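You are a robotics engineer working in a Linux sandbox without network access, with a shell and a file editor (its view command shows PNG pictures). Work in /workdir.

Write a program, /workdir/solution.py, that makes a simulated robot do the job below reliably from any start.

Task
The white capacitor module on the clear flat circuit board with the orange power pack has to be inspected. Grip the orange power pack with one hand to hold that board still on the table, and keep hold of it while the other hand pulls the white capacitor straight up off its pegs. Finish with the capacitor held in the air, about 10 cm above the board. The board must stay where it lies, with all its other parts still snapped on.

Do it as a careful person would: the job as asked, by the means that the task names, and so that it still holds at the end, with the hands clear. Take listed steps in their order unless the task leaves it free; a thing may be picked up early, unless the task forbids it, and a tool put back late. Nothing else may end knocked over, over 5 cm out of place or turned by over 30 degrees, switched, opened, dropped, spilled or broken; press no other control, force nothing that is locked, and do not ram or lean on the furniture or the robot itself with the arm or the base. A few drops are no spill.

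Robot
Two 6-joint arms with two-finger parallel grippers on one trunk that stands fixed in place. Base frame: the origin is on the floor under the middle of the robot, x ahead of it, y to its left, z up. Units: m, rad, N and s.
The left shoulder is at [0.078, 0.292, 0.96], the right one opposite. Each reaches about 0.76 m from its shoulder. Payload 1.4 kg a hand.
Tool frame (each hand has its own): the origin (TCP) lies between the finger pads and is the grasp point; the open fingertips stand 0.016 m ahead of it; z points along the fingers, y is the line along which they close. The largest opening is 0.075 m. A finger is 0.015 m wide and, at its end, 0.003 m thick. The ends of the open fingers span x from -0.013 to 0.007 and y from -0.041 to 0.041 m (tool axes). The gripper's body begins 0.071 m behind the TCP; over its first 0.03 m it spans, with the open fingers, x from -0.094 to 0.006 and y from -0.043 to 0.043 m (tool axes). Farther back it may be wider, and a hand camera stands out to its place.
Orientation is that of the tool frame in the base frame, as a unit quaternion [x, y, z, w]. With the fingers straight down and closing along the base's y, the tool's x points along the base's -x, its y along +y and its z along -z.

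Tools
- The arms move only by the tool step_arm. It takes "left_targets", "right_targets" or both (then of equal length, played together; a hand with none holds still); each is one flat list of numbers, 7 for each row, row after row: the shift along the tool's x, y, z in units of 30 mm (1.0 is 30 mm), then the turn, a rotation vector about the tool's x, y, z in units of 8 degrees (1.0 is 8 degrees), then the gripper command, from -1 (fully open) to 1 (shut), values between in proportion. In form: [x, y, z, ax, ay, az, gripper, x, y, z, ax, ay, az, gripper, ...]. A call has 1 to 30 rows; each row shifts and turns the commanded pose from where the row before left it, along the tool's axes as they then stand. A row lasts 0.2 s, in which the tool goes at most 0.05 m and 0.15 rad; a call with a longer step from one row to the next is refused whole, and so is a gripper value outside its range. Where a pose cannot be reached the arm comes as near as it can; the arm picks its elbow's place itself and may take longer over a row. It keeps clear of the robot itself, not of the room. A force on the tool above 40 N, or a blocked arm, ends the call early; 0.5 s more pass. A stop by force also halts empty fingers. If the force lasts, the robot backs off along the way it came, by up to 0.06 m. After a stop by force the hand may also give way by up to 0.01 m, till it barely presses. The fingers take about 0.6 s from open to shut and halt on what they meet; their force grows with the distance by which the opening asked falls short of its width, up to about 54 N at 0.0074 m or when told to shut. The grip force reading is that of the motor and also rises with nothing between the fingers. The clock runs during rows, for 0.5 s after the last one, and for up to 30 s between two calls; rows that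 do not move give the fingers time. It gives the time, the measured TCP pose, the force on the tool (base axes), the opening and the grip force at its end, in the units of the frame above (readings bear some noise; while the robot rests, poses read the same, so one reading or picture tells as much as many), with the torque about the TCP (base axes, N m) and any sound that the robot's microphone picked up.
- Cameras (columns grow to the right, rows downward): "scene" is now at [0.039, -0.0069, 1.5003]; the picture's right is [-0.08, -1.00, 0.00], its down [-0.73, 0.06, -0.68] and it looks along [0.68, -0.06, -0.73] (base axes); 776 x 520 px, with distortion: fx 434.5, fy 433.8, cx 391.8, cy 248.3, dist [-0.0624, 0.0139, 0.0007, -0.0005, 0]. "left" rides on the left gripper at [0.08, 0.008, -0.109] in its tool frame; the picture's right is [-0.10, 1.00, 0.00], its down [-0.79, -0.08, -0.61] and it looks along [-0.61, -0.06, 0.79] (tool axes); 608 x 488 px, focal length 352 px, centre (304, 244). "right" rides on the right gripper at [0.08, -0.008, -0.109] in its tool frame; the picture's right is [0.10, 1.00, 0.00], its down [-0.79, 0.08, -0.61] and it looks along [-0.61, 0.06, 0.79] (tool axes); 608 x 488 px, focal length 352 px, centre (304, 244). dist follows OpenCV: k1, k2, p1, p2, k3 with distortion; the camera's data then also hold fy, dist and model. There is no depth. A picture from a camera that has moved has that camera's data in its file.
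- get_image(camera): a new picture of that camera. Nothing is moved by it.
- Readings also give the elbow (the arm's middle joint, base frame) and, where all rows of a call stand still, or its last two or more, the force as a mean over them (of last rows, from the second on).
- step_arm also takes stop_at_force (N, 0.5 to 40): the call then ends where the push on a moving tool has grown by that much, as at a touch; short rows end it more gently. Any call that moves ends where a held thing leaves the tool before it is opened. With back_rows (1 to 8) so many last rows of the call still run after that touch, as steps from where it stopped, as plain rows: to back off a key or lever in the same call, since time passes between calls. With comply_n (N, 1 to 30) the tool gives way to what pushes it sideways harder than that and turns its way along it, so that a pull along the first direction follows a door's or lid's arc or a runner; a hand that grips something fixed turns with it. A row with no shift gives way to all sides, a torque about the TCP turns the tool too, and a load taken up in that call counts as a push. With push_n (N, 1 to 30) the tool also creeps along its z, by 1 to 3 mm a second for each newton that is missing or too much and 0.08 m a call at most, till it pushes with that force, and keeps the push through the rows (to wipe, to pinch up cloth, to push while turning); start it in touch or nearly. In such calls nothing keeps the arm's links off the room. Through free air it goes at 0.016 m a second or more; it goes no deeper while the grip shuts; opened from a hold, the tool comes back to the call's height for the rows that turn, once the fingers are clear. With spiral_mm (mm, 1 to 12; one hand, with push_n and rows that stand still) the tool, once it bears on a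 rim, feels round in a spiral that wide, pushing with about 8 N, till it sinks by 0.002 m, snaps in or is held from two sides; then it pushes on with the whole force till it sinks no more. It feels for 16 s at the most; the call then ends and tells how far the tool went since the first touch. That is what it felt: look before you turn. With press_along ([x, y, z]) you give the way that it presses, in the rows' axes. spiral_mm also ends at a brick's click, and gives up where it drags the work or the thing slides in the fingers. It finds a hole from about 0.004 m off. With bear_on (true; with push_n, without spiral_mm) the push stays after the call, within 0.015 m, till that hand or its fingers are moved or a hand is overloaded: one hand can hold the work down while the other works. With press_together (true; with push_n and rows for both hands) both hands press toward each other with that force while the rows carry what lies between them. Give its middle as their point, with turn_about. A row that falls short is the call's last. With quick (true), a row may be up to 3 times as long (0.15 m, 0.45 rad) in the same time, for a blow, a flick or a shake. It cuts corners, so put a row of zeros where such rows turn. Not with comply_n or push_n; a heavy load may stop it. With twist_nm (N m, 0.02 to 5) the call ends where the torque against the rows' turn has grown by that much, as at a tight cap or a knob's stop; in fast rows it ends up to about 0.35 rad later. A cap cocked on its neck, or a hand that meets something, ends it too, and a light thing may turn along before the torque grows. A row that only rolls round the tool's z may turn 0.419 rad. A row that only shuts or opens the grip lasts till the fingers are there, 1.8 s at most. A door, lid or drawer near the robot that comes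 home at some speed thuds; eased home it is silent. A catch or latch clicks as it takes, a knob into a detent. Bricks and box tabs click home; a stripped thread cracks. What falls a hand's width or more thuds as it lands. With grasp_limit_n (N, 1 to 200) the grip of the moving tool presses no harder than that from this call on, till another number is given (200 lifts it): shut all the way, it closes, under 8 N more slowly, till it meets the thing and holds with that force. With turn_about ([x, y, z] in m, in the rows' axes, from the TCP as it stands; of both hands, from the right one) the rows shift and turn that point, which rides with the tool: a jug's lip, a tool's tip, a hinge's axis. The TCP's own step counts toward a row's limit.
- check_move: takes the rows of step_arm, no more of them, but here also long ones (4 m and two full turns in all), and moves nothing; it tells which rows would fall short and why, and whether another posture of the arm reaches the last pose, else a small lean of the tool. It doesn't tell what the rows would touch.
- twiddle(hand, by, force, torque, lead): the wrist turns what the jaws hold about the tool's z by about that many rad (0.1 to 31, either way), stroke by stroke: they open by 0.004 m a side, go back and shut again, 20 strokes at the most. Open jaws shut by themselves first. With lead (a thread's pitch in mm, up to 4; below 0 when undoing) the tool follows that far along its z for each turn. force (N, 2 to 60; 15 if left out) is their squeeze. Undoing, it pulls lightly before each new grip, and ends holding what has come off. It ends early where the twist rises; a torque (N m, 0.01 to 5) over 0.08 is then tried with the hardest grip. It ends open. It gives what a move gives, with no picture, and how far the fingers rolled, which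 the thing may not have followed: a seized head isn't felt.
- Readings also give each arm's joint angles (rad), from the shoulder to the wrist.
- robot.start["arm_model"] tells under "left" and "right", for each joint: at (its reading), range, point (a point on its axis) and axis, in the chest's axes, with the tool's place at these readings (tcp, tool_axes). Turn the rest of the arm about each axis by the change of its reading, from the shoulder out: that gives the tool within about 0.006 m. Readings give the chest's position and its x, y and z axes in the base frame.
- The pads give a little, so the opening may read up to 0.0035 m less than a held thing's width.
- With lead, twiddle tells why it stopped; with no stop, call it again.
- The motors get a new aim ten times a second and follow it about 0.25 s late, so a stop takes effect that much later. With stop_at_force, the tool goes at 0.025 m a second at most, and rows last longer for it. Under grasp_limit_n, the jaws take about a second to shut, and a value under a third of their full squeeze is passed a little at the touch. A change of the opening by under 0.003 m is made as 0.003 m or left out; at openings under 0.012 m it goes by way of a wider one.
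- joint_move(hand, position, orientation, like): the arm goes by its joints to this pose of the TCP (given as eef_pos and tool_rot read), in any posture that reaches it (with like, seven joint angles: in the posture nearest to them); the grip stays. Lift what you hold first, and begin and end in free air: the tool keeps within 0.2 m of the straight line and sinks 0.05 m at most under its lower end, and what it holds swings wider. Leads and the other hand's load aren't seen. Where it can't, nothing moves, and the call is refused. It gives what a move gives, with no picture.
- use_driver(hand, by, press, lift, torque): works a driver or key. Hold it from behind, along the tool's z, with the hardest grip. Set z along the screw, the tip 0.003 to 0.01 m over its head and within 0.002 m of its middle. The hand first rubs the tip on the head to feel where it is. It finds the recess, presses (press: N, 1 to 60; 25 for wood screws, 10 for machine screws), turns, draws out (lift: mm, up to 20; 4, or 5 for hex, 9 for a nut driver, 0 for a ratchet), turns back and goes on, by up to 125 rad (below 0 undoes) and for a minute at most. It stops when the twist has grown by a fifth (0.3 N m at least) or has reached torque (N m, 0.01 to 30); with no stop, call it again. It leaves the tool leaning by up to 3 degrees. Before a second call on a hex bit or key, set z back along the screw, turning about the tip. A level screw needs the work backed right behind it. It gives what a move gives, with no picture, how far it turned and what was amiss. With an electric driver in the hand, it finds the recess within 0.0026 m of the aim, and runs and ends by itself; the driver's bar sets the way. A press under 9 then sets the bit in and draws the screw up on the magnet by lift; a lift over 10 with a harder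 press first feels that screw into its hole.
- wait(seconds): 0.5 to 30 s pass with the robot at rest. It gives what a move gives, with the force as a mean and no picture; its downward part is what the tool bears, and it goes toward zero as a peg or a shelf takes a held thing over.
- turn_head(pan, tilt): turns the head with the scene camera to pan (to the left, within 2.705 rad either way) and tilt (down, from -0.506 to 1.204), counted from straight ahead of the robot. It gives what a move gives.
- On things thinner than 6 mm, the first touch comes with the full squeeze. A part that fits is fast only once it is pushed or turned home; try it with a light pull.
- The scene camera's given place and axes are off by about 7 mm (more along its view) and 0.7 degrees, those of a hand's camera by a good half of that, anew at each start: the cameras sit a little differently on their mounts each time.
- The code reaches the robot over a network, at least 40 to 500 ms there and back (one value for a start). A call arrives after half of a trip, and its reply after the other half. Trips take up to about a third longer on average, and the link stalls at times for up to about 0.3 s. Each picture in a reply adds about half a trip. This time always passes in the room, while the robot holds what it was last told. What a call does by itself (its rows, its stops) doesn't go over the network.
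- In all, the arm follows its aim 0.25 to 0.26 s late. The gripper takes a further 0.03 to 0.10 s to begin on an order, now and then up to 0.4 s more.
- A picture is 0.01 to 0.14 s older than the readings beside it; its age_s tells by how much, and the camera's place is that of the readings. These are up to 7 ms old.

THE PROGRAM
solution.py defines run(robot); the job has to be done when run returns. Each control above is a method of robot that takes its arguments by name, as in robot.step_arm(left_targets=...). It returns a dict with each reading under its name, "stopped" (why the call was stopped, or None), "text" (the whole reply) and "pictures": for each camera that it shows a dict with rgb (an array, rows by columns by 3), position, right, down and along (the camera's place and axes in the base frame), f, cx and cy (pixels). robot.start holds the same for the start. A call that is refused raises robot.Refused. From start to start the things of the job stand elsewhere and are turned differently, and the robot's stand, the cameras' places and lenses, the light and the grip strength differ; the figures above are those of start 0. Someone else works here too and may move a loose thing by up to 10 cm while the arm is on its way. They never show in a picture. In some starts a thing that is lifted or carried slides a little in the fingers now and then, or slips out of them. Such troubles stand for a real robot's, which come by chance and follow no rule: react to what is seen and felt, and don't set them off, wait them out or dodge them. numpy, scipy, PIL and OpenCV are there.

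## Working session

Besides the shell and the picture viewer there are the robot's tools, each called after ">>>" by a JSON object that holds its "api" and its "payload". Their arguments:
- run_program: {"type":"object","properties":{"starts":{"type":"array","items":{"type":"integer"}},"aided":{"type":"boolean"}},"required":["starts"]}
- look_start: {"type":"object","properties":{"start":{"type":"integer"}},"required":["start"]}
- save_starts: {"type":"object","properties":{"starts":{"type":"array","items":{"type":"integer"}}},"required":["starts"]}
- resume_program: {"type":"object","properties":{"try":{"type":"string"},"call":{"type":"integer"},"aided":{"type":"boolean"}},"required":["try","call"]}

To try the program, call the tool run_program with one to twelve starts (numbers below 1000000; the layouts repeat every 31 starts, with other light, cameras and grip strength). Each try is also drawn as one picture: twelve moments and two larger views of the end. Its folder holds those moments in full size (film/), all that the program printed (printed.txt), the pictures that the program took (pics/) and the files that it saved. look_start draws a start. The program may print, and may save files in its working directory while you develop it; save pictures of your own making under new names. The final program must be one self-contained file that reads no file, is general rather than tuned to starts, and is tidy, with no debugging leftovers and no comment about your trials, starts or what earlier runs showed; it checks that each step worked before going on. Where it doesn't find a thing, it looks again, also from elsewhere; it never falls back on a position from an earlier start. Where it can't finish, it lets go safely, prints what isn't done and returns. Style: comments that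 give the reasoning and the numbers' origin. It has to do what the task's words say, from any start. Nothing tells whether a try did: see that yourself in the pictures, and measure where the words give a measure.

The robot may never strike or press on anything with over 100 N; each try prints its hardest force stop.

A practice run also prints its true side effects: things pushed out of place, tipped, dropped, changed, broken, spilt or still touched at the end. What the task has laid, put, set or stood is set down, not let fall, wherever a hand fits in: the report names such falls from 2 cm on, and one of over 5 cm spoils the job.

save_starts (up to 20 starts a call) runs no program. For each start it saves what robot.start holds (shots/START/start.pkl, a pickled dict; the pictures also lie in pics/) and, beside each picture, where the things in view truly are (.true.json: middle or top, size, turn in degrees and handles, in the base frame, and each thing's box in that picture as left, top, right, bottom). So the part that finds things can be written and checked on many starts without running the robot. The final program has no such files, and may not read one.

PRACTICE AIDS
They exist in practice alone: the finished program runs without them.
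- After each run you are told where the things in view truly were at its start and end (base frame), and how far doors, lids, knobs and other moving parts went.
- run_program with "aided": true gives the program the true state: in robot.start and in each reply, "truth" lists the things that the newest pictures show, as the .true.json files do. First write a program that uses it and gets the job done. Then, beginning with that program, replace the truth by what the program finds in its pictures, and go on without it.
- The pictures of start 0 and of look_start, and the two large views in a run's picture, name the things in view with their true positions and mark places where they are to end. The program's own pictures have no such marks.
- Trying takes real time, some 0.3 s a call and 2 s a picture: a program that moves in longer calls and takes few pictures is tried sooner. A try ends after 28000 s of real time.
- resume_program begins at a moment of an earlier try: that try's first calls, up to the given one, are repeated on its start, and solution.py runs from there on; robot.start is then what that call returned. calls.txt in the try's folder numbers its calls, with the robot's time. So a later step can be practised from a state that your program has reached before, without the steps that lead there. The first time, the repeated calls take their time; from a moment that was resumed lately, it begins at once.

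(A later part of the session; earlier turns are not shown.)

>>> {"api": "run_program", "payload": {"starts": [400,401,402,403,404,405,406,407,408,409,410,411]}}

```text
start 400: the program ran to its end; ended at 75 s after 72 calls; force stops 0; side effects: none; picture: runs/072_start400/film.png
truly, at the start (base frame, m): power pack middle [0.508, -0.066, 0.816], turned 20.0 degrees; capacitor module middle [0.506, 0.142, 0.81], turned 20.0 degrees; tapped resistor middle [0.509, 0.054, 0.81], turned 20.0 degrees; upper medium link middle [0.552, 0.099, 0.817], turned 20.0 degrees; short link middle [0.523, 0.014, 0.817], turned 20.0 degrees; jack plug middle [0.491, -0.05, 0.835], turned 20.0 degrees; short link middle [0.556, 0.13, 0.81], turned 20.0 degrees; short link middle [0.548, 0.068, 0.81], turned 20.0 degrees; circuit board middle [0.54, 0.05, 0.804], turned 20.0 degrees; lower medium link middle [0.528, 0.001, 0.81], turned 20.0 degrees; lead middle [0.488, -0.085, 0.843]; short link middle [0.524, -0.03, 0.81], turned 20.0 degrees; tapped resistor middle [0.588, 0.082, 0.81], turned 20.0 degrees; short link middle [0.602, 0.043, 0.817], turned 20.0 degrees; tapped resistor middle [0.59, -0.006, 0.81], turned 20.0 degrees; main switch middle [0.554, -0.079, 0.824], slid to 0.0 (shut 0.0, open 0.006)
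truly, at the end (base frame, m): power pack middle [0.509, -0.067, 0.816], turned 20.0 degrees; capacitor module middle [0.507, 0.141, 0.911], turned 20.0 degrees; lead middle [0.488, -0.085, 0.843]; jack plug middle [0.491, -0.05, 0.835], turned 20.0 degrees; main switch middle [0.554, -0.079, 0.824], slid to 0.0 (shut 0.0, open 0.006); short link middle [0.525, -0.03, 0.81], turned 20.0 degrees; slide switch module middle [0.557, -0.078, 0.817], turned 20.0 degrees; upper medium link middle [0.552, 0.099, 0.817], turned 20.0 degrees; short link middle [0.556, 0.13, 0.81], turned 20.0 degrees; lower medium link middle [0.528, 0.001, 0.81], turned 20.0 degrees; short link middle [0.524, 0.014, 0.817], turned 20.0 degrees; short link middle [0.549, 0.068, 0.81], turned 20.0 degrees; tapped resistor middle [0.509, 0.053, 0.81], turned 20.0 degrees; short link middle [0.595, -0.02, 0.817], turned 20.0 degrees; tapped resistor middle [0.588, 0.082, 0.81], turned 20.0 degrees; circuit board middle [0.54, 0.05, 0.804], turned 20.0 degrees
truly, parts that move: main switch slides from 0 (shut) to 6 (open) mm: 0 at the start, 0 to 0 on the way, 0 at the end
The capacitor is held 10 cm above the board.

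start 401: the program ran to its end; ended at 69 s after 72 calls; force stops 0; side effects: none; picture: runs/072_start401/film.png
truly, at the start (base frame, m): power pack middle [0.508, -0.066, 0.816], turned 20.0 degrees; capacitor module middle [0.506, 0.142, 0.81], turned 20.0 degrees; lead middle [0.488, -0.085, 0.843]; jack plug middle [0.491, -0.05, 0.835], turned 20.0 degrees; tapped resistor middle [0.509, 0.054, 0.81], turned 20.0 degrees; short link middle [0.524, -0.03, 0.81], turned 20.0 degrees; main switch middle [0.554, -0.079, 0.824], slid to 0.0 (shut 0.0, open 0.006); upper medium link middle [0.552, 0.099, 0.817], turned 20.0 degrees; short link middle [0.523, 0.014, 0.817], turned 20.0 degrees; short link middle [0.556, 0.13, 0.81], turned 20.0 degrees; slide switch module middle [0.557, -0.078, 0.817], turned 20.0 degrees; short link middle [0.548, 0.068, 0.81], turned 20.0 degrees; circuit board middle [0.54, 0.05, 0.804], turned 20.0 degrees; lower medium link middle [0.528, 0.001, 0.81], turned 20.0 degrees; tapped resistor middle [0.588, 0.082, 0.81], turned 20.0 degrees; short link middle [0.595, -0.019, 0.817], turned 20.0 degrees
truly, at the end (base frame, m): power pack middle [0.509, -0.065, 0.816], turned 20.0 degrees; capacitor module middle [0.508, 0.141, 0.912], turned 21.0 degrees; lead middle [0.488, -0.084, 0.843]; jack plug middle [0.491, -0.049, 0.835], turned 20.0 degrees; main switch middle [0.555, -0.078, 0.824], slid to 0.0 (shut 0.0, open 0.006); short link middle [0.525, -0.029, 0.81], turned 20.0 degrees; slide switch module middle [0.558, -0.077, 0.817], turned 20.0 degrees; upper medium link middle [0.552, 0.1, 0.817], turned 20.0 degrees; short link middle [0.556, 0.131, 0.81], turned 20.0 degrees; lower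 medium link middle [0.529, 0.002, 0.81], turned 20.0 degrees; short link middle [0.524, 0.015, 0.817], turned 20.0 degrees; short link middle [0.549, 0.069, 0.81], turned 20.0 degrees; tapped resistor middle [0.509, 0.055, 0.81], turned 20.0 degrees; short link middle [0.596, -0.018, 0.817], turned 20.0 degrees; tapped resistor middle [0.588, 0.083, 0.81], turned 20.0 degrees; circuit board middle [0.541, 0.051, 0.804], turned 20.0 degrees
truly, parts that move: main switch slides from 0 (shut) to 6 (open) mm: 0 at the start, 0 to 0 on the way, 0 at the end
The capacitor is held 10 cm above the board.

start 402: the program ran to its end; ended at 76 s after 70 calls; force stops 0; side effects: none; picture: runs/072_start402/film.png
truly, at the start (base frame, m): power pack middle [0.508, -0.116, 0.816], turned 20.0 degrees; capacitor module middle [0.506, 0.092, 0.81], turned 20.0 degrees; lead middle [0.488, -0.135, 0.843]; jack plug middle [0.491, -0.1, 0.835], turned 20.0 degrees; short link middle [0.524, -0.08, 0.81], turned 20.0 degrees; main switch middle [0.554, -0.129, 0.824], slid to 0.0 (shut 0.0, open 0.006); short link middle [0.523, -0.036, 0.817], turned 20.0 degrees; lower medium link middle [0.528, -0.049, 0.81], turned 20.0 degrees; slide switch module middle [0.557, -0.128, 0.817], turned 20.0 degrees; tapped resistor middle [0.509, 0.004, 0.81], turned 20.0 degrees; circuit board middle [0.54, 0.0, 0.804], turned 20.0 degrees; short link middle [0.548, 0.018, 0.81], turned 20.0 degrees; short link middle [0.595, -0.069, 0.817], turned 20.0 degrees; tapped resistor middle [0.59, -0.056, 0.81], turned 20.0 degrees; upper medium link middle [0.552, 0.049, 0.817], turned 20.0 degrees; fuse module middle [0.609, -0.109, 0.81], turned 20.0 degrees
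truly, at the end (base frame, m): power pack middle [0.509, -0.114, 0.816], turned 20.0 degrees; capacitor module middle [0.509, 0.093, 0.909], turned 19.0 degrees; lead middle [0.488, -0.133, 0.843]; jack plug middle [0.491, -0.098, 0.835], turned 20.0 degrees; main switch middle [0.554, -0.127, 0.824], slid to 0.0 (shut 0.0, open 0.006); short link middle [0.525, -0.078, 0.81], turned 20.0 degrees; slide switch module middle [0.557, -0.126, 0.817], turned 20.0 degrees; upper medium link middle [0.553, 0.051, 0.817], turned 20.0 degrees; short link middle [0.557, 0.082, 0.81], turned 20.0 degrees; lower medium link middle [0.529, -0.047, 0.81], turned 20.0 degrees; short link middle [0.524, -0.034, 0.817], turned 20.0 degrees; short link middle [0.549, 0.02, 0.81], turned 20.0 degrees; tapped resistor middle [0.51, 0.006, 0.81], turned 20.0 degrees; short link middle [0.596, -0.068, 0.817], turned 20.0 degrees; tapped resistor middle [0.589, 0.034, 0.81], turned 20.0 degrees; circuit board middle [0.541, 0.002, 0.804], turned 20.0 degrees
truly, parts that move: main switch slides from 0 (shut) to 6 (open) mm: 0 at the start, 0 to 0 on the way, 0 at the end
The capacitor is held 10 cm above the board.

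start 403: the program ran to its end; ended at 75 s after 73 calls; force stops 0; side effects: none; picture: runs/072_start403/film.png
truly, at the start (base frame, m): power pack middle [0.508, -0.066, 0.816], turned 20.0 degrees; capacitor module middle [0.506, 0.142, 0.81], turned 20.0 degrees; tapped resistor middle [0.509, 0.054, 0.81], turned 20.0 degrees; upper medium link middle [0.552, 0.099, 0.817], turned 20.0 degrees; short link middle [0.556, 0.13, 0.81], turned 20.0 degrees; short link middle [0.523, 0.014, 0.817], turned 20.0 degrees; short link middle [0.548, 0.068, 0.81], turned 20.0 degrees; jack plug middle [0.491, -0.05, 0.835], turned 20.0 degrees; circuit board middle [0.54, 0.05, 0.804], turned 20.0 degrees; lower medium link middle [0.528, 0.001, 0.81], turned 20.0 degrees; lead middle [0.488, -0.085, 0.843]; short link middle [0.524, -0.03, 0.81], turned 20.0 degrees; tapped resistor middle [0.588, 0.082, 0.81], turned 20.0 degrees; short link middle [0.602, 0.043, 0.817], turned 20.0 degrees; tapped resistor middle [0.59, -0.006, 0.81], turned 20.0 degrees; short link middle [0.595, -0.019, 0.817], turned 20.0 degrees
truly, at the end (base frame, m): power pack middle [0.509, -0.066, 0.816], turned 20.0 degrees; capacitor module middle [0.509, 0.14, 0.914], turned 20.0 degrees; lead middle [0.488, -0.085, 0.843]; jack plug middle [0.491, -0.05, 0.835], turned 20.0 degrees; main switch middle [0.554, -0.079, 0.824], slid to 0.0 (shut 0.0, open 0.006); short link middle [0.525, -0.03, 0.81], turned 20.0 degrees; slide switch module middle [0.557, -0.078, 0.817], turned 20.0 degrees; upper medium link middle [0.552, 0.099, 0.817], turned 20.0 degrees; short link middle [0.556, 0.13, 0.81], turned 20.0 degrees; lower medium link middle [0.528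, 0.001, 0.81], turned 20.0 degrees; short link middle [0.524, 0.014, 0.817], turned 20.0 degrees; short link middle [0.549, 0.068, 0.81], turned 20.0 degrees; tapped resistor middle [0.509, 0.053, 0.81], turned 20.0 degrees; tapped resistor middle [0.588, 0.082, 0.81], turned 20.0 degrees; short link middle [0.595, -0.02, 0.817], turned 20.0 degrees; circuit board middle [0.54, 0.05, 0.804], turned 20.0 degrees
truly, parts that move: main switch slides from 0 (shut) to 6 (open) mm: 0 at the start, 0 to 0 on the way, 0 at the end
The capacitor is held 10 cm above the board.

start 404: the program ran to its end; ended at 83 s after 73 calls; force stops 0; side effects: none; picture: runs/072_start404/film.png
truly, at the start (base frame, m): power pack middle [0.508, -0.016, 0.816], turned 20.0 degrees; capacitor module middle [0.506, 0.192, 0.81], turned 20.0 degrees; lead middle [0.488, -0.035, 0.843]; jack plug middle [0.491, 0.0, 0.835], turned 20.0 degrees; tapped resistor middle [0.509, 0.104, 0.81], turned 20.0 degrees; short link middle [0.523, 0.064, 0.817], turned 20.0 degrees; upper medium link middle [0.552, 0.149, 0.817], turned 20.0 degrees; short link middle [0.548, 0.118, 0.81], turned 20.0 degrees; circuit board middle [0.54, 0.1, 0.804], turned 20.0 degrees; lower medium link middle [0.528, 0.051, 0.81], turned 20.0 degrees; short link middle [0.556, 0.18, 0.81], turned 20.0 degrees; short link middle [0.524, 0.02, 0.81], turned 20.0 degrees; main switch middle [0.554, -0.029, 0.824], slid to 0.0 (shut 0.0, open 0.006); slide switch module middle [0.557, -0.028, 0.817], turned 20.0 degrees; tapped resistor middle [0.588, 0.132, 0.81], turned 20.0 degrees; short link middle [0.602, 0.093, 0.817], turned 20.0 degrees
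truly, at the end (base frame, m): power pack middle [0.509, -0.016, 0.816], turned 20.0 degrees; capacitor module middle [0.511, 0.192, 0.911], turned 20.0 degrees; lead middle [0.488, -0.035, 0.843]; jack plug middle [0.491, 0.0, 0.835], turned 20.0 degrees; main switch middle [0.555, -0.029, 0.824], slid to 0.0 (shut 0.0, open 0.006); short link middle [0.525, 0.02, 0.81], turned 20.0 degrees; slide switch module middle [0.557, -0.028, 0.817], turned 20.0 degrees; upper medium link middle [0.553, 0.149, 0.817], turned 20.0 degrees; short link middle [0.556, 0.181, 0.81], turned 20.0 degrees; lower medium link middle [0.529, 0.051, 0.81], turned 20.0 degrees; short link middle [0.524, 0.064, 0.817], turned 20.0 degrees; short link middle [0.549, 0.118, 0.81], turned 20.0 degrees; tapped resistor middle [0.51, 0.104, 0.81], turned 20.0 degrees; tapped resistor middle [0.588, 0.133, 0.81], turned 20.0 degrees; short link middle [0.596, 0.031, 0.817], turned 20.0 degrees; circuit board middle [0.541, 0.1, 0.804], turned 20.0 degrees
truly, parts that move: main switch slides from 0 (shut) to 6 (open) mm: 0 at the start, 0 to 0 on the way, 0 at the end
The capacitor is held 10 cm above the board.

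start 405: the program ran to its end; ended at 68 s after 74 calls; force stops 0; side effects: none; picture: runs/072_start405/film.png
truly, at the start (base frame, m): power pack middle [0.508, -0.066, 0.816], turned 20.0 degrees; capacitor module middle [0.506, 0.142, 0.81], turned 20.0 degrees; lead middle [0.488, -0.085, 0.843]; jack plug middle [0.491, -0.05, 0.835], turned 20.0 degrees; tapped resistor middle [0.509, 0.054, 0.81], turned 20.0 degrees; short link middle [0.524, -0.03, 0.81], turned 20.0 degrees; main switch middle [0.554, -0.079, 0.824], slid to 0.0 (shut 0.0, open 0.006); slide switch module middle [0.557, -0.078, 0.817], turned 20.0 degrees; upper medium link middle [0.552, 0.099, 0.817], turned 20.0 degrees; short link middle [0.523, 0.014, 0.817], turned 20.0 degrees; lower medium link middle [0.528, 0.001, 0.81], turned 20.0 degrees; short link middle [0.556, 0.13, 0.81], turned 20.0 degrees; short link middle [0.548, 0.068, 0.81], turned 20.0 degrees; circuit board middle [0.54, 0.05, 0.804], turned 20.0 degrees; tapped resistor middle [0.588, 0.082, 0.81], turned 20.0 degrees; short link middle [0.595, -0.019, 0.817], turned 20.0 degrees
truly, at the end (base frame, m): power pack middle [0.509, -0.067, 0.816], turned 20.0 degrees; capacitor module middle [0.508, 0.141, 0.913], turned 20.0 degrees; lead middle [0.488, -0.086, 0.843]; jack plug middle [0.491, -0.05, 0.835], turned 20.0 degrees; short link middle [0.525, -0.03, 0.81], turned 20.0 degrees; main switch middle [0.555, -0.079, 0.824], slid to 0.0 (shut 0.0, open 0.006); slide switch module middle [0.558, -0.078, 0.817], turned 20.0 degrees; upper medium link middle [0.552, 0.099, 0.817], turned 20.0 degrees; short link middle [0.556, 0.13, 0.81], turned 20.0 degrees; lower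 medium link middle [0.529, 0.001, 0.81], turned 20.0 degrees; short link middle [0.524, 0.014, 0.817], turned 20.0 degrees; short link middle [0.549, 0.068, 0.81], turned 20.0 degrees; tapped resistor middle [0.509, 0.053, 0.81], turned 20.0 degrees; tapped resistor middle [0.588, 0.082, 0.81], turned 20.0 degrees; short link middle [0.596, -0.02, 0.817], turned 20.0 degrees; circuit board middle [0.541, 0.05, 0.804], turned 20.0 degrees
truly, parts that move: main switch slides from 0 (shut) to 6 (open) mm: 0 at the start, 0 to 0 on the way, 0 at the end
The capacitor is held 10 cm above the board.

start 406: the program ran to its end; ended at 65 s after 73 calls; force stops 0; side effects: none; picture: runs/072_start406/film.png
truly, at the start (base frame, m): power pack middle [0.508, -0.066, 0.816], turned 20.0 degrees; capacitor module middle [0.506, 0.142, 0.81], turned 20.0 degrees; tapped resistor middle [0.509, 0.054, 0.81], turned 20.0 degrees; upper medium link middle [0.552, 0.099, 0.817], turned 20.0 degrees; short link middle [0.556, 0.13, 0.81], turned 20.0 degrees; short link middle [0.523, 0.014, 0.817], turned 20.0 degrees; short link middle [0.548, 0.068, 0.81], turned 20.0 degrees; jack plug middle [0.491, -0.05, 0.835], turned 20.0 degrees; circuit board middle [0.54, 0.05, 0.804], turned 20.0 degrees; lower medium link middle [0.528, 0.001, 0.81], turned 20.0 degrees; lead middle [0.488, -0.085, 0.843]; short link middle [0.524, -0.03, 0.81], turned 20.0 degrees; tapped resistor middle [0.588, 0.082, 0.81], turned 20.0 degrees; short link middle [0.602, 0.043, 0.817], turned 20.0 degrees; tapped resistor middle [0.59, -0.006, 0.81], turned 20.0 degrees; main switch middle [0.554, -0.079, 0.824], slid to 0.0 (shut 0.0, open 0.006)
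truly, at the end (base frame, m): power pack middle [0.509, -0.066, 0.816], turned 20.0 degrees; capacitor module middle [0.508, 0.141, 0.911], turned 20.0 degrees; lead middle [0.488, -0.085, 0.843]; jack plug middle [0.491, -0.05, 0.835], turned 20.0 degrees; main switch middle [0.554, -0.079, 0.824], slid to 0.0 (shut 0.0, open 0.006); short link middle [0.525, -0.03, 0.81], turned 20.0 degrees; slide switch module middle [0.557, -0.078, 0.817], turned 20.0 degrees; upper medium link middle [0.552, 0.099, 0.817], turned 20.0 degrees; short link middle [0.556, 0.13, 0.81], turned 20.0 degrees; lower medium link middle [0.529, 0.001, 0.81], turned 20.0 degrees; short link middle [0.524, 0.014, 0.817], turned 20.0 degrees; short link middle [0.549, 0.068, 0.81], turned 20.0 degrees; tapped resistor middle [0.509, 0.054, 0.81], turned 20.0 degrees; tapped resistor middle [0.588, 0.082, 0.81], turned 20.0 degrees; short link middle [0.596, -0.019, 0.817], turned 20.0 degrees; circuit board middle [0.54, 0.05, 0.804], turned 20.0 degrees
truly, parts that move: main switch slides from 0 (shut) to 6 (open) mm: 0 at the start, 0 to 0 on the way, 0 at the end
The capacitor is held 10 cm above the board.

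start 407: the program ran to its end; ended at 91 s after 83 calls; force stops 0; side effects: none; picture: runs/072_start407/film.png
truly, at the start (base frame, m): power pack middle [0.508, -0.116, 0.816], turned 20.0 degrees; capacitor module middle [0.506, 0.092, 0.81], turned 20.0 degrees; tapped resistor middle [0.509, 0.004, 0.81], turned 20.0 degrees; upper medium link middle [0.552, 0.049, 0.817], turned 20.0 degrees; short link middle [0.556, 0.08, 0.81], turned 20.0 degrees; short link middle [0.548, 0.018, 0.81], turned 20.0 degrees; short link middle [0.523, -0.036, 0.817], turned 20.0 degrees; circuit board middle [0.54, 0.0, 0.804], turned 20.0 degrees; jack plug middle [0.491, -0.1, 0.835], turned 20.0 degrees; lower medium link middle [0.528, -0.049, 0.81], turned 20.0 degrees; tapped resistor middle [0.588, 0.032, 0.81], turned 20.0 degrees; short link middle [0.524, -0.08, 0.81], turned 20.0 degrees; lead middle [0.488, -0.135, 0.843]; short link middle [0.602, -0.007, 0.817], turned 20.0 degrees; tapped resistor middle [0.59, -0.056, 0.81], turned 20.0 degrees; short link middle [0.595, -0.069, 0.817], turned 20.0 degrees
truly, at the end (base frame, m): power pack middle [0.509, -0.116, 0.816], turned 20.0 degrees; capacitor module middle [0.506, 0.093, 0.911], turned 20.0 degrees; lead middle [0.489, -0.135, 0.843]; jack plug middle [0.492, -0.1, 0.835], turned 20.0 degrees; main switch middle [0.555, -0.129, 0.824], slid to 0.0 (shut 0.0, open 0.006); short link middle [0.525, -0.08, 0.81], turned 20.0 degrees; slide switch module middle [0.558, -0.128, 0.817], turned 20.0 degrees; upper medium link middle [0.553, 0.049, 0.817], turned 20.0 degrees; short link middle [0.556, 0.08, 0.81], turned 20.0 degrees; short link middle [0.524, -0.036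, 0.817], turned 20.0 degrees; lower medium link middle [0.529, -0.049, 0.81], turned 20.0 degrees; short link middle [0.549, 0.018, 0.81], turned 20.0 degrees; tapped resistor middle [0.51, 0.003, 0.81], turned 20.0 degrees; tapped resistor middle [0.588, 0.032, 0.81], turned 20.0 degrees; circuit board middle [0.541, 0.0, 0.804], turned 20.0 degrees; short link middle [0.596, -0.069, 0.817], turned 20.0 degrees
truly, parts that move: main switch slides from 0 (shut) to 6 (open) mm: 0 at the start, 0 to 0 on the way, 0 at the end
The capacitor is held 10 cm above the board.

start 408: the program ran to its end; ended at 68 s after 72 calls; force stops 0; side effects: none; picture: runs/072_start408/film.png
truly, at the start (base frame, m): power pack middle [0.508, -0.016, 0.816], turned 20.0 degrees; capacitor module middle [0.506, 0.192, 0.81], turned 20.0 degrees; tapped resistor middle [0.509, 0.104, 0.81], turned 20.0 degrees; short link middle [0.556, 0.18, 0.81], turned 20.0 degrees; upper medium link middle [0.552, 0.149, 0.817], turned 20.0 degrees; short link middle [0.548, 0.118, 0.81], turned 20.0 degrees; short link middle [0.523, 0.064, 0.817], turned 20.0 degrees; circuit board middle [0.54, 0.1, 0.804], turned 20.0 degrees; jack plug middle [0.491, 0.0, 0.835], turned 20.0 degrees; lower medium link middle [0.528, 0.051, 0.81], turned 20.0 degrees; tapped resistor middle [0.588, 0.132, 0.81], turned 20.0 degrees; short link middle [0.524, 0.02, 0.81], turned 20.0 degrees; lead middle [0.488, -0.035, 0.843]; short link middle [0.602, 0.093, 0.817], turned 20.0 degrees; tapped resistor middle [0.59, 0.044, 0.81], turned 20.0 degrees; short link middle [0.595, 0.031, 0.817], turned 20.0 degrees
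truly, at the end (base frame, m): power pack middle [0.51, -0.017, 0.816], turned 20.0 degrees; capacitor module middle [0.509, 0.191, 0.911], turned 20.0 degrees; lead middle [0.489, -0.036, 0.843]; jack plug middle [0.492, -0.001, 0.835], turned 20.0 degrees; short link middle [0.526, 0.019, 0.81], turned 20.0 degrees; main switch middle [0.556, -0.03, 0.824], slid to 0.0 (shut 0.0, open 0.006); slide switch module middle [0.558, -0.029, 0.817], turned 20.0 degrees; upper medium link middle [0.553, 0.148, 0.817], turned 20.0 degrees; short link middle [0.556, 0.179, 0.81], turned 20.0 degrees; lower medium link middle [0.529, 0.05, 0.81], turned 20.0 degrees; short link middle [0.524, 0.063, 0.817], turned 20.0 degrees; short link middle [0.549, 0.117, 0.81], turned 20.0 degrees; tapped resistor middle [0.51, 0.102, 0.81], turned 20.0 degrees; tapped resistor middle [0.589, 0.132, 0.81], turned 20.0 degrees; short link middle [0.596, 0.03, 0.817], turned 20.0 degrees; circuit board middle [0.541, 0.099, 0.804], turned 20.0 degrees
truly, parts that move: main switch slides from 0 (shut) to 6 (open) mm: 0 at the start, 0 to 0 on the way, 0 at the end
The capacitor is held 10 cm above the board.

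start 409: the program ran to its end; ended at 75 s after 76 calls; force stops 0; side effects: none; picture: runs/072_start409/film.png
truly, at the start (base frame, m): power pack middle [0.508, -0.066, 0.816], turned 20.0 degrees; capacitor module middle [0.506, 0.142, 0.81], turned 20.0 degrees; tapped resistor middle [0.509, 0.054, 0.81], turned 20.0 degrees; short link middle [0.556, 0.13, 0.81], turned 20.0 degrees; upper medium link middle [0.552, 0.099, 0.817], turned 20.0 degrees; short link middle [0.548, 0.068, 0.81], turned 20.0 degrees; circuit board middle [0.54, 0.05, 0.804], turned 20.0 degrees; short link middle [0.523, 0.014, 0.817], turned 20.0 degrees; tapped resistor middle [0.588, 0.082, 0.81], turned 20.0 degrees; lower medium link middle [0.528, 0.001, 0.81], turned 20.0 degrees; jack plug middle [0.491, -0.05, 0.835], turned 20.0 degrees; short link middle [0.524, -0.03, 0.81], turned 20.0 degrees; short link middle [0.602, 0.043, 0.817], turned 20.0 degrees; lead middle [0.488, -0.085, 0.843]; tapped resistor middle [0.59, -0.006, 0.81], turned 20.0 degrees; short link middle [0.595, -0.019, 0.817], turned 20.0 degrees
truly, at the end (base frame, m): power pack middle [0.509, -0.066, 0.816], turned 20.0 degrees; capacitor module middle [0.509, 0.141, 0.912], turned 21.0 degrees; lead middle [0.489, -0.085, 0.843]; jack plug middle [0.492, -0.05, 0.835], turned 20.0 degrees; main switch middle [0.555, -0.079, 0.824], slid to 0.0 (shut 0.0, open 0.006); short link middle [0.525, -0.03, 0.81], turned 20.0 degrees; slide switch module middle [0.558, -0.078, 0.817], turned 20.0 degrees; upper medium link middle [0.553, 0.099, 0.817], turned 20.0 degrees; short link middle [0.556, 0.13, 0.81], turned 20.0 degrees; lower medium link middle [0.529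, 0.001, 0.81], turned 20.0 degrees; short link middle [0.524, 0.014, 0.817], turned 20.0 degrees; short link middle [0.549, 0.068, 0.81], turned 20.0 degrees; tapped resistor middle [0.51, 0.054, 0.81], turned 20.0 degrees; tapped resistor middle [0.589, 0.082, 0.81], turned 20.0 degrees; short link middle [0.596, -0.019, 0.817], turned 20.0 degrees; circuit board middle [0.541, 0.05, 0.804], turned 20.0 degrees
truly, parts that move: main switch slides from 0 (shut) to 6 (open) mm: 0 at the start, 0 to 0 on the way, 0 at the end
The capacitor is held 10 cm above the board.

start 410: the program ran to its end; ended at 120 s after 133 calls; force stops 0; side effects: none; picture: runs/072_start410/film.png
truly, at the start (base frame, m): power pack middle [0.558, -0.066, 0.816], turned 20.0 degrees; capacitor module middle [0.556, 0.142, 0.81], turned 20.0 degrees; tapped resistor middle [0.559, 0.054, 0.81], turned 20.0 degrees; upper medium link middle [0.602, 0.099, 0.817], turned 20.0 degrees; short link middle [0.573, 0.014, 0.817], turned 20.0 degrees; jack plug middle [0.541, -0.05, 0.835], turned 20.0 degrees; short link middle [0.606, 0.13, 0.81], turned 20.0 degrees; short link middle [0.598, 0.068, 0.81], turned 20.0 degrees; circuit board middle [0.59, 0.05, 0.804], turned 20.0 degrees; lower medium link middle [0.578, 0.001, 0.81], turned 20.0 degrees; lead middle [0.538, -0.085, 0.843]; short link middle [0.574, -0.03, 0.81], turned 20.0 degrees; tapped resistor middle [0.638, 0.082, 0.81], turned 20.0 degrees; short link middle [0.652, 0.043, 0.817], turned 20.0 degrees; tapped resistor middle [0.64, -0.006, 0.81], turned 20.0 degrees; slide switch module middle [0.607, -0.078, 0.817], turned 20.0 degrees
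truly, at the end (base frame, m): power pack middle [0.559, -0.066, 0.816], turned 20.0 degrees; capacitor module middle [0.558, 0.139, 0.912], turned 20.0 degrees; lead middle [0.539, -0.085, 0.843]; jack plug middle [0.542, -0.05, 0.835], turned 20.0 degrees; main switch middle [0.605, -0.079, 0.824], slid to 0.0 (shut 0.0, open 0.006); short link middle [0.576, -0.03, 0.81], turned 20.0 degrees; slide switch module middle [0.608, -0.078, 0.817], turned 20.0 degrees; upper medium link middle [0.603, 0.099, 0.817], turned 20.0 degrees; short link middle [0.607, 0.13, 0.81], turned 20.0 degrees; lower medium link middle [0.579, 0.001, 0.81], turned 20.0 degrees; short link middle [0.574, 0.014, 0.817], turned 20.0 degrees; short link middle [0.599, 0.068, 0.81], turned 20.0 degrees; tapped resistor middle [0.56, 0.054, 0.81], turned 20.0 degrees; tapped resistor middle [0.639, 0.082, 0.81], turned 20.0 degrees; circuit board middle [0.591, 0.05, 0.804], turned 20.0 degrees; short link middle [0.646, -0.019, 0.817], turned 20.0 degrees
truly, parts that move: main switch slides from 0 (shut) to 6 (open) mm: 0 at the start, 0 to 0 on the way, 0 at the end
The capacitor is held 10 cm above the board.

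start 411: the program ran to its end; ended at 74 s after 70 calls; force stops 0; side effects: none; picture: runs/072_start411/film.png
truly, at the start (base frame, m): power pack middle [0.508, -0.066, 0.816], turned 20.0 degrees; capacitor module middle [0.506, 0.142, 0.81], turned 20.0 degrees; tapped resistor middle [0.509, 0.054, 0.81], turned 20.0 degrees; short link middle [0.556, 0.13, 0.81], turned 20.0 degrees; upper medium link middle [0.552, 0.099, 0.817], turned 20.0 degrees; short link middle [0.548, 0.068, 0.81], turned 20.0 degrees; circuit board middle [0.54, 0.05, 0.804], turned 20.0 degrees; short link middle [0.523, 0.014, 0.817], turned 20.0 degrees; tapped resistor middle [0.588, 0.082, 0.81], turned 20.0 degrees; lower medium link middle [0.528, 0.001, 0.81], turned 20.0 degrees; jack plug middle [0.491, -0.05, 0.835], turned 20.0 degrees; short link middle [0.524, -0.03, 0.81], turned 20.0 degrees; short link middle [0.602, 0.043, 0.817], turned 20.0 degrees; lead middle [0.488, -0.085, 0.843]; tapped resistor middle [0.59, -0.006, 0.81], turned 20.0 degrees; short link middle [0.595, -0.019, 0.817], turned 20.0 degrees
truly, at the end (base frame, m): power pack middle [0.509, -0.066, 0.816], turned 20.0 degrees; capacitor module middle [0.509, 0.141, 0.912], turned 20.0 degrees; lead middle [0.488, -0.085, 0.843]; jack plug middle [0.491, -0.05, 0.835], turned 20.0 degrees; main switch middle [0.554, -0.079, 0.824], slid to 0.0 (shut 0.0, open 0.006); short link middle [0.525, -0.03, 0.81], turned 20.0 degrees; upper medium link middle [0.552, 0.099, 0.817], turned 20.0 degrees; slide switch module middle [0.557, -0.078, 0.817], turned 20.0 degrees; short link middle [0.556, 0.13, 0.81], turned 20.0 degrees; lower medium link middle [0.528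, 0.001, 0.81], turned 20.0 degrees; short link middle [0.524, 0.014, 0.817], turned 20.0 degrees; short link middle [0.549, 0.068, 0.81], turned 20.0 degrees; tapped resistor middle [0.509, 0.054, 0.81], turned 20.0 degrees; tapped resistor middle [0.588, 0.083, 0.81], turned 20.0 degrees; circuit board middle [0.54, 0.05, 0.804], turned 20.0 degrees; short link middle [0.595, -0.019, 0.817], turned 20.0 degrees
truly, parts that move: main switch slides from 0 (shut) to 6 (open) mm: 0 at the start, 0 to 0 on the way, 0 at the end
The capacitor is held 10 cm above the board.
```

```bash
cd /workdir && ls runs/072_start410 && cut -c1-220 runs/072_start410/calls.txt | grep -v check_move | head -100
```

```text
calls.txt
film
film.png
pics
printed.txt
solution.py
1 0.1 s get_image
3 6.8 s step_arm
4 6.9 s get_image
5 7.1 s get_image
7 8.4 s step_arm
8 8.6 s get_image
10 11.3 s step_arm
11 11.4 s get_image
12 12.8 s get_image
14 15.5 s step_arm
15 15.6 s get_image
17 17.5 s step_arm
19 19.9 s step_arm
20 20.0 s get_image
22 23.3 s step_arm
24 24.9 s step_arm
26 26.2 s step_arm
28 27.6 s step_arm
30 29.0 s step_arm
32 30.3 s step_arm
34 31.7 s step_arm
36 33.6 s step_arm
38 34.8 s step_arm
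40 36.9 s step_arm
42 39.2 s step_arm
44 40.8 s step_arm
45 40.9 s get_image
46 41.4 s get_image
48 44.0 s step_arm
49 44.2 s get_image
51 46.6 s step_arm
52 46.8 s get_image
54 50.1 s step_arm
56 51.3 s step_arm
58 53.9 s step_arm
60 55.7 s step_arm
62 56.7 s step_arm
64 58.9 s step_arm
66 61.0 s step_arm
68 62.6 s step_arm
69 62.7 s get_image
70 63.1 s get_image
72 65.8 s step_arm
73 65.9 s get_image
75 67.8 s step_arm
77 70.0 s step_arm
78 70.1 s get_image
80 73.6 s step_arm
82 74.9 s step_arm
84 78.9 s step_arm
86 80.8 s step_arm
88 82.4 s step_arm
89 82.5 s get_image
91 85.1 s step_arm
92 85.2 s get_image
94 87.0 s step_arm
96 89.2 s step_arm
97 89.3 s get_image
99 92.0 s step_arm
101 92.9 s step_arm
103 94.5 s step_arm
105 96.2 s step_arm
107 99.0 s step_arm
109 100.6 s step_arm
111 102.1 s step_arm
113 104.4 s step_arm
115 106.5 s step_arm
116 106.7 s get_image
118 109.7 s step_arm
120 111.1 s step_arm
121 111.2 s get_image
122 111.6 s get_image
124 113.0 s step_arm
126 114.6 s step_arm
128 115.7 s step_arm
130 117.9 s step_arm
132 119.9 s step_arm
133 120.0 s get_image
```

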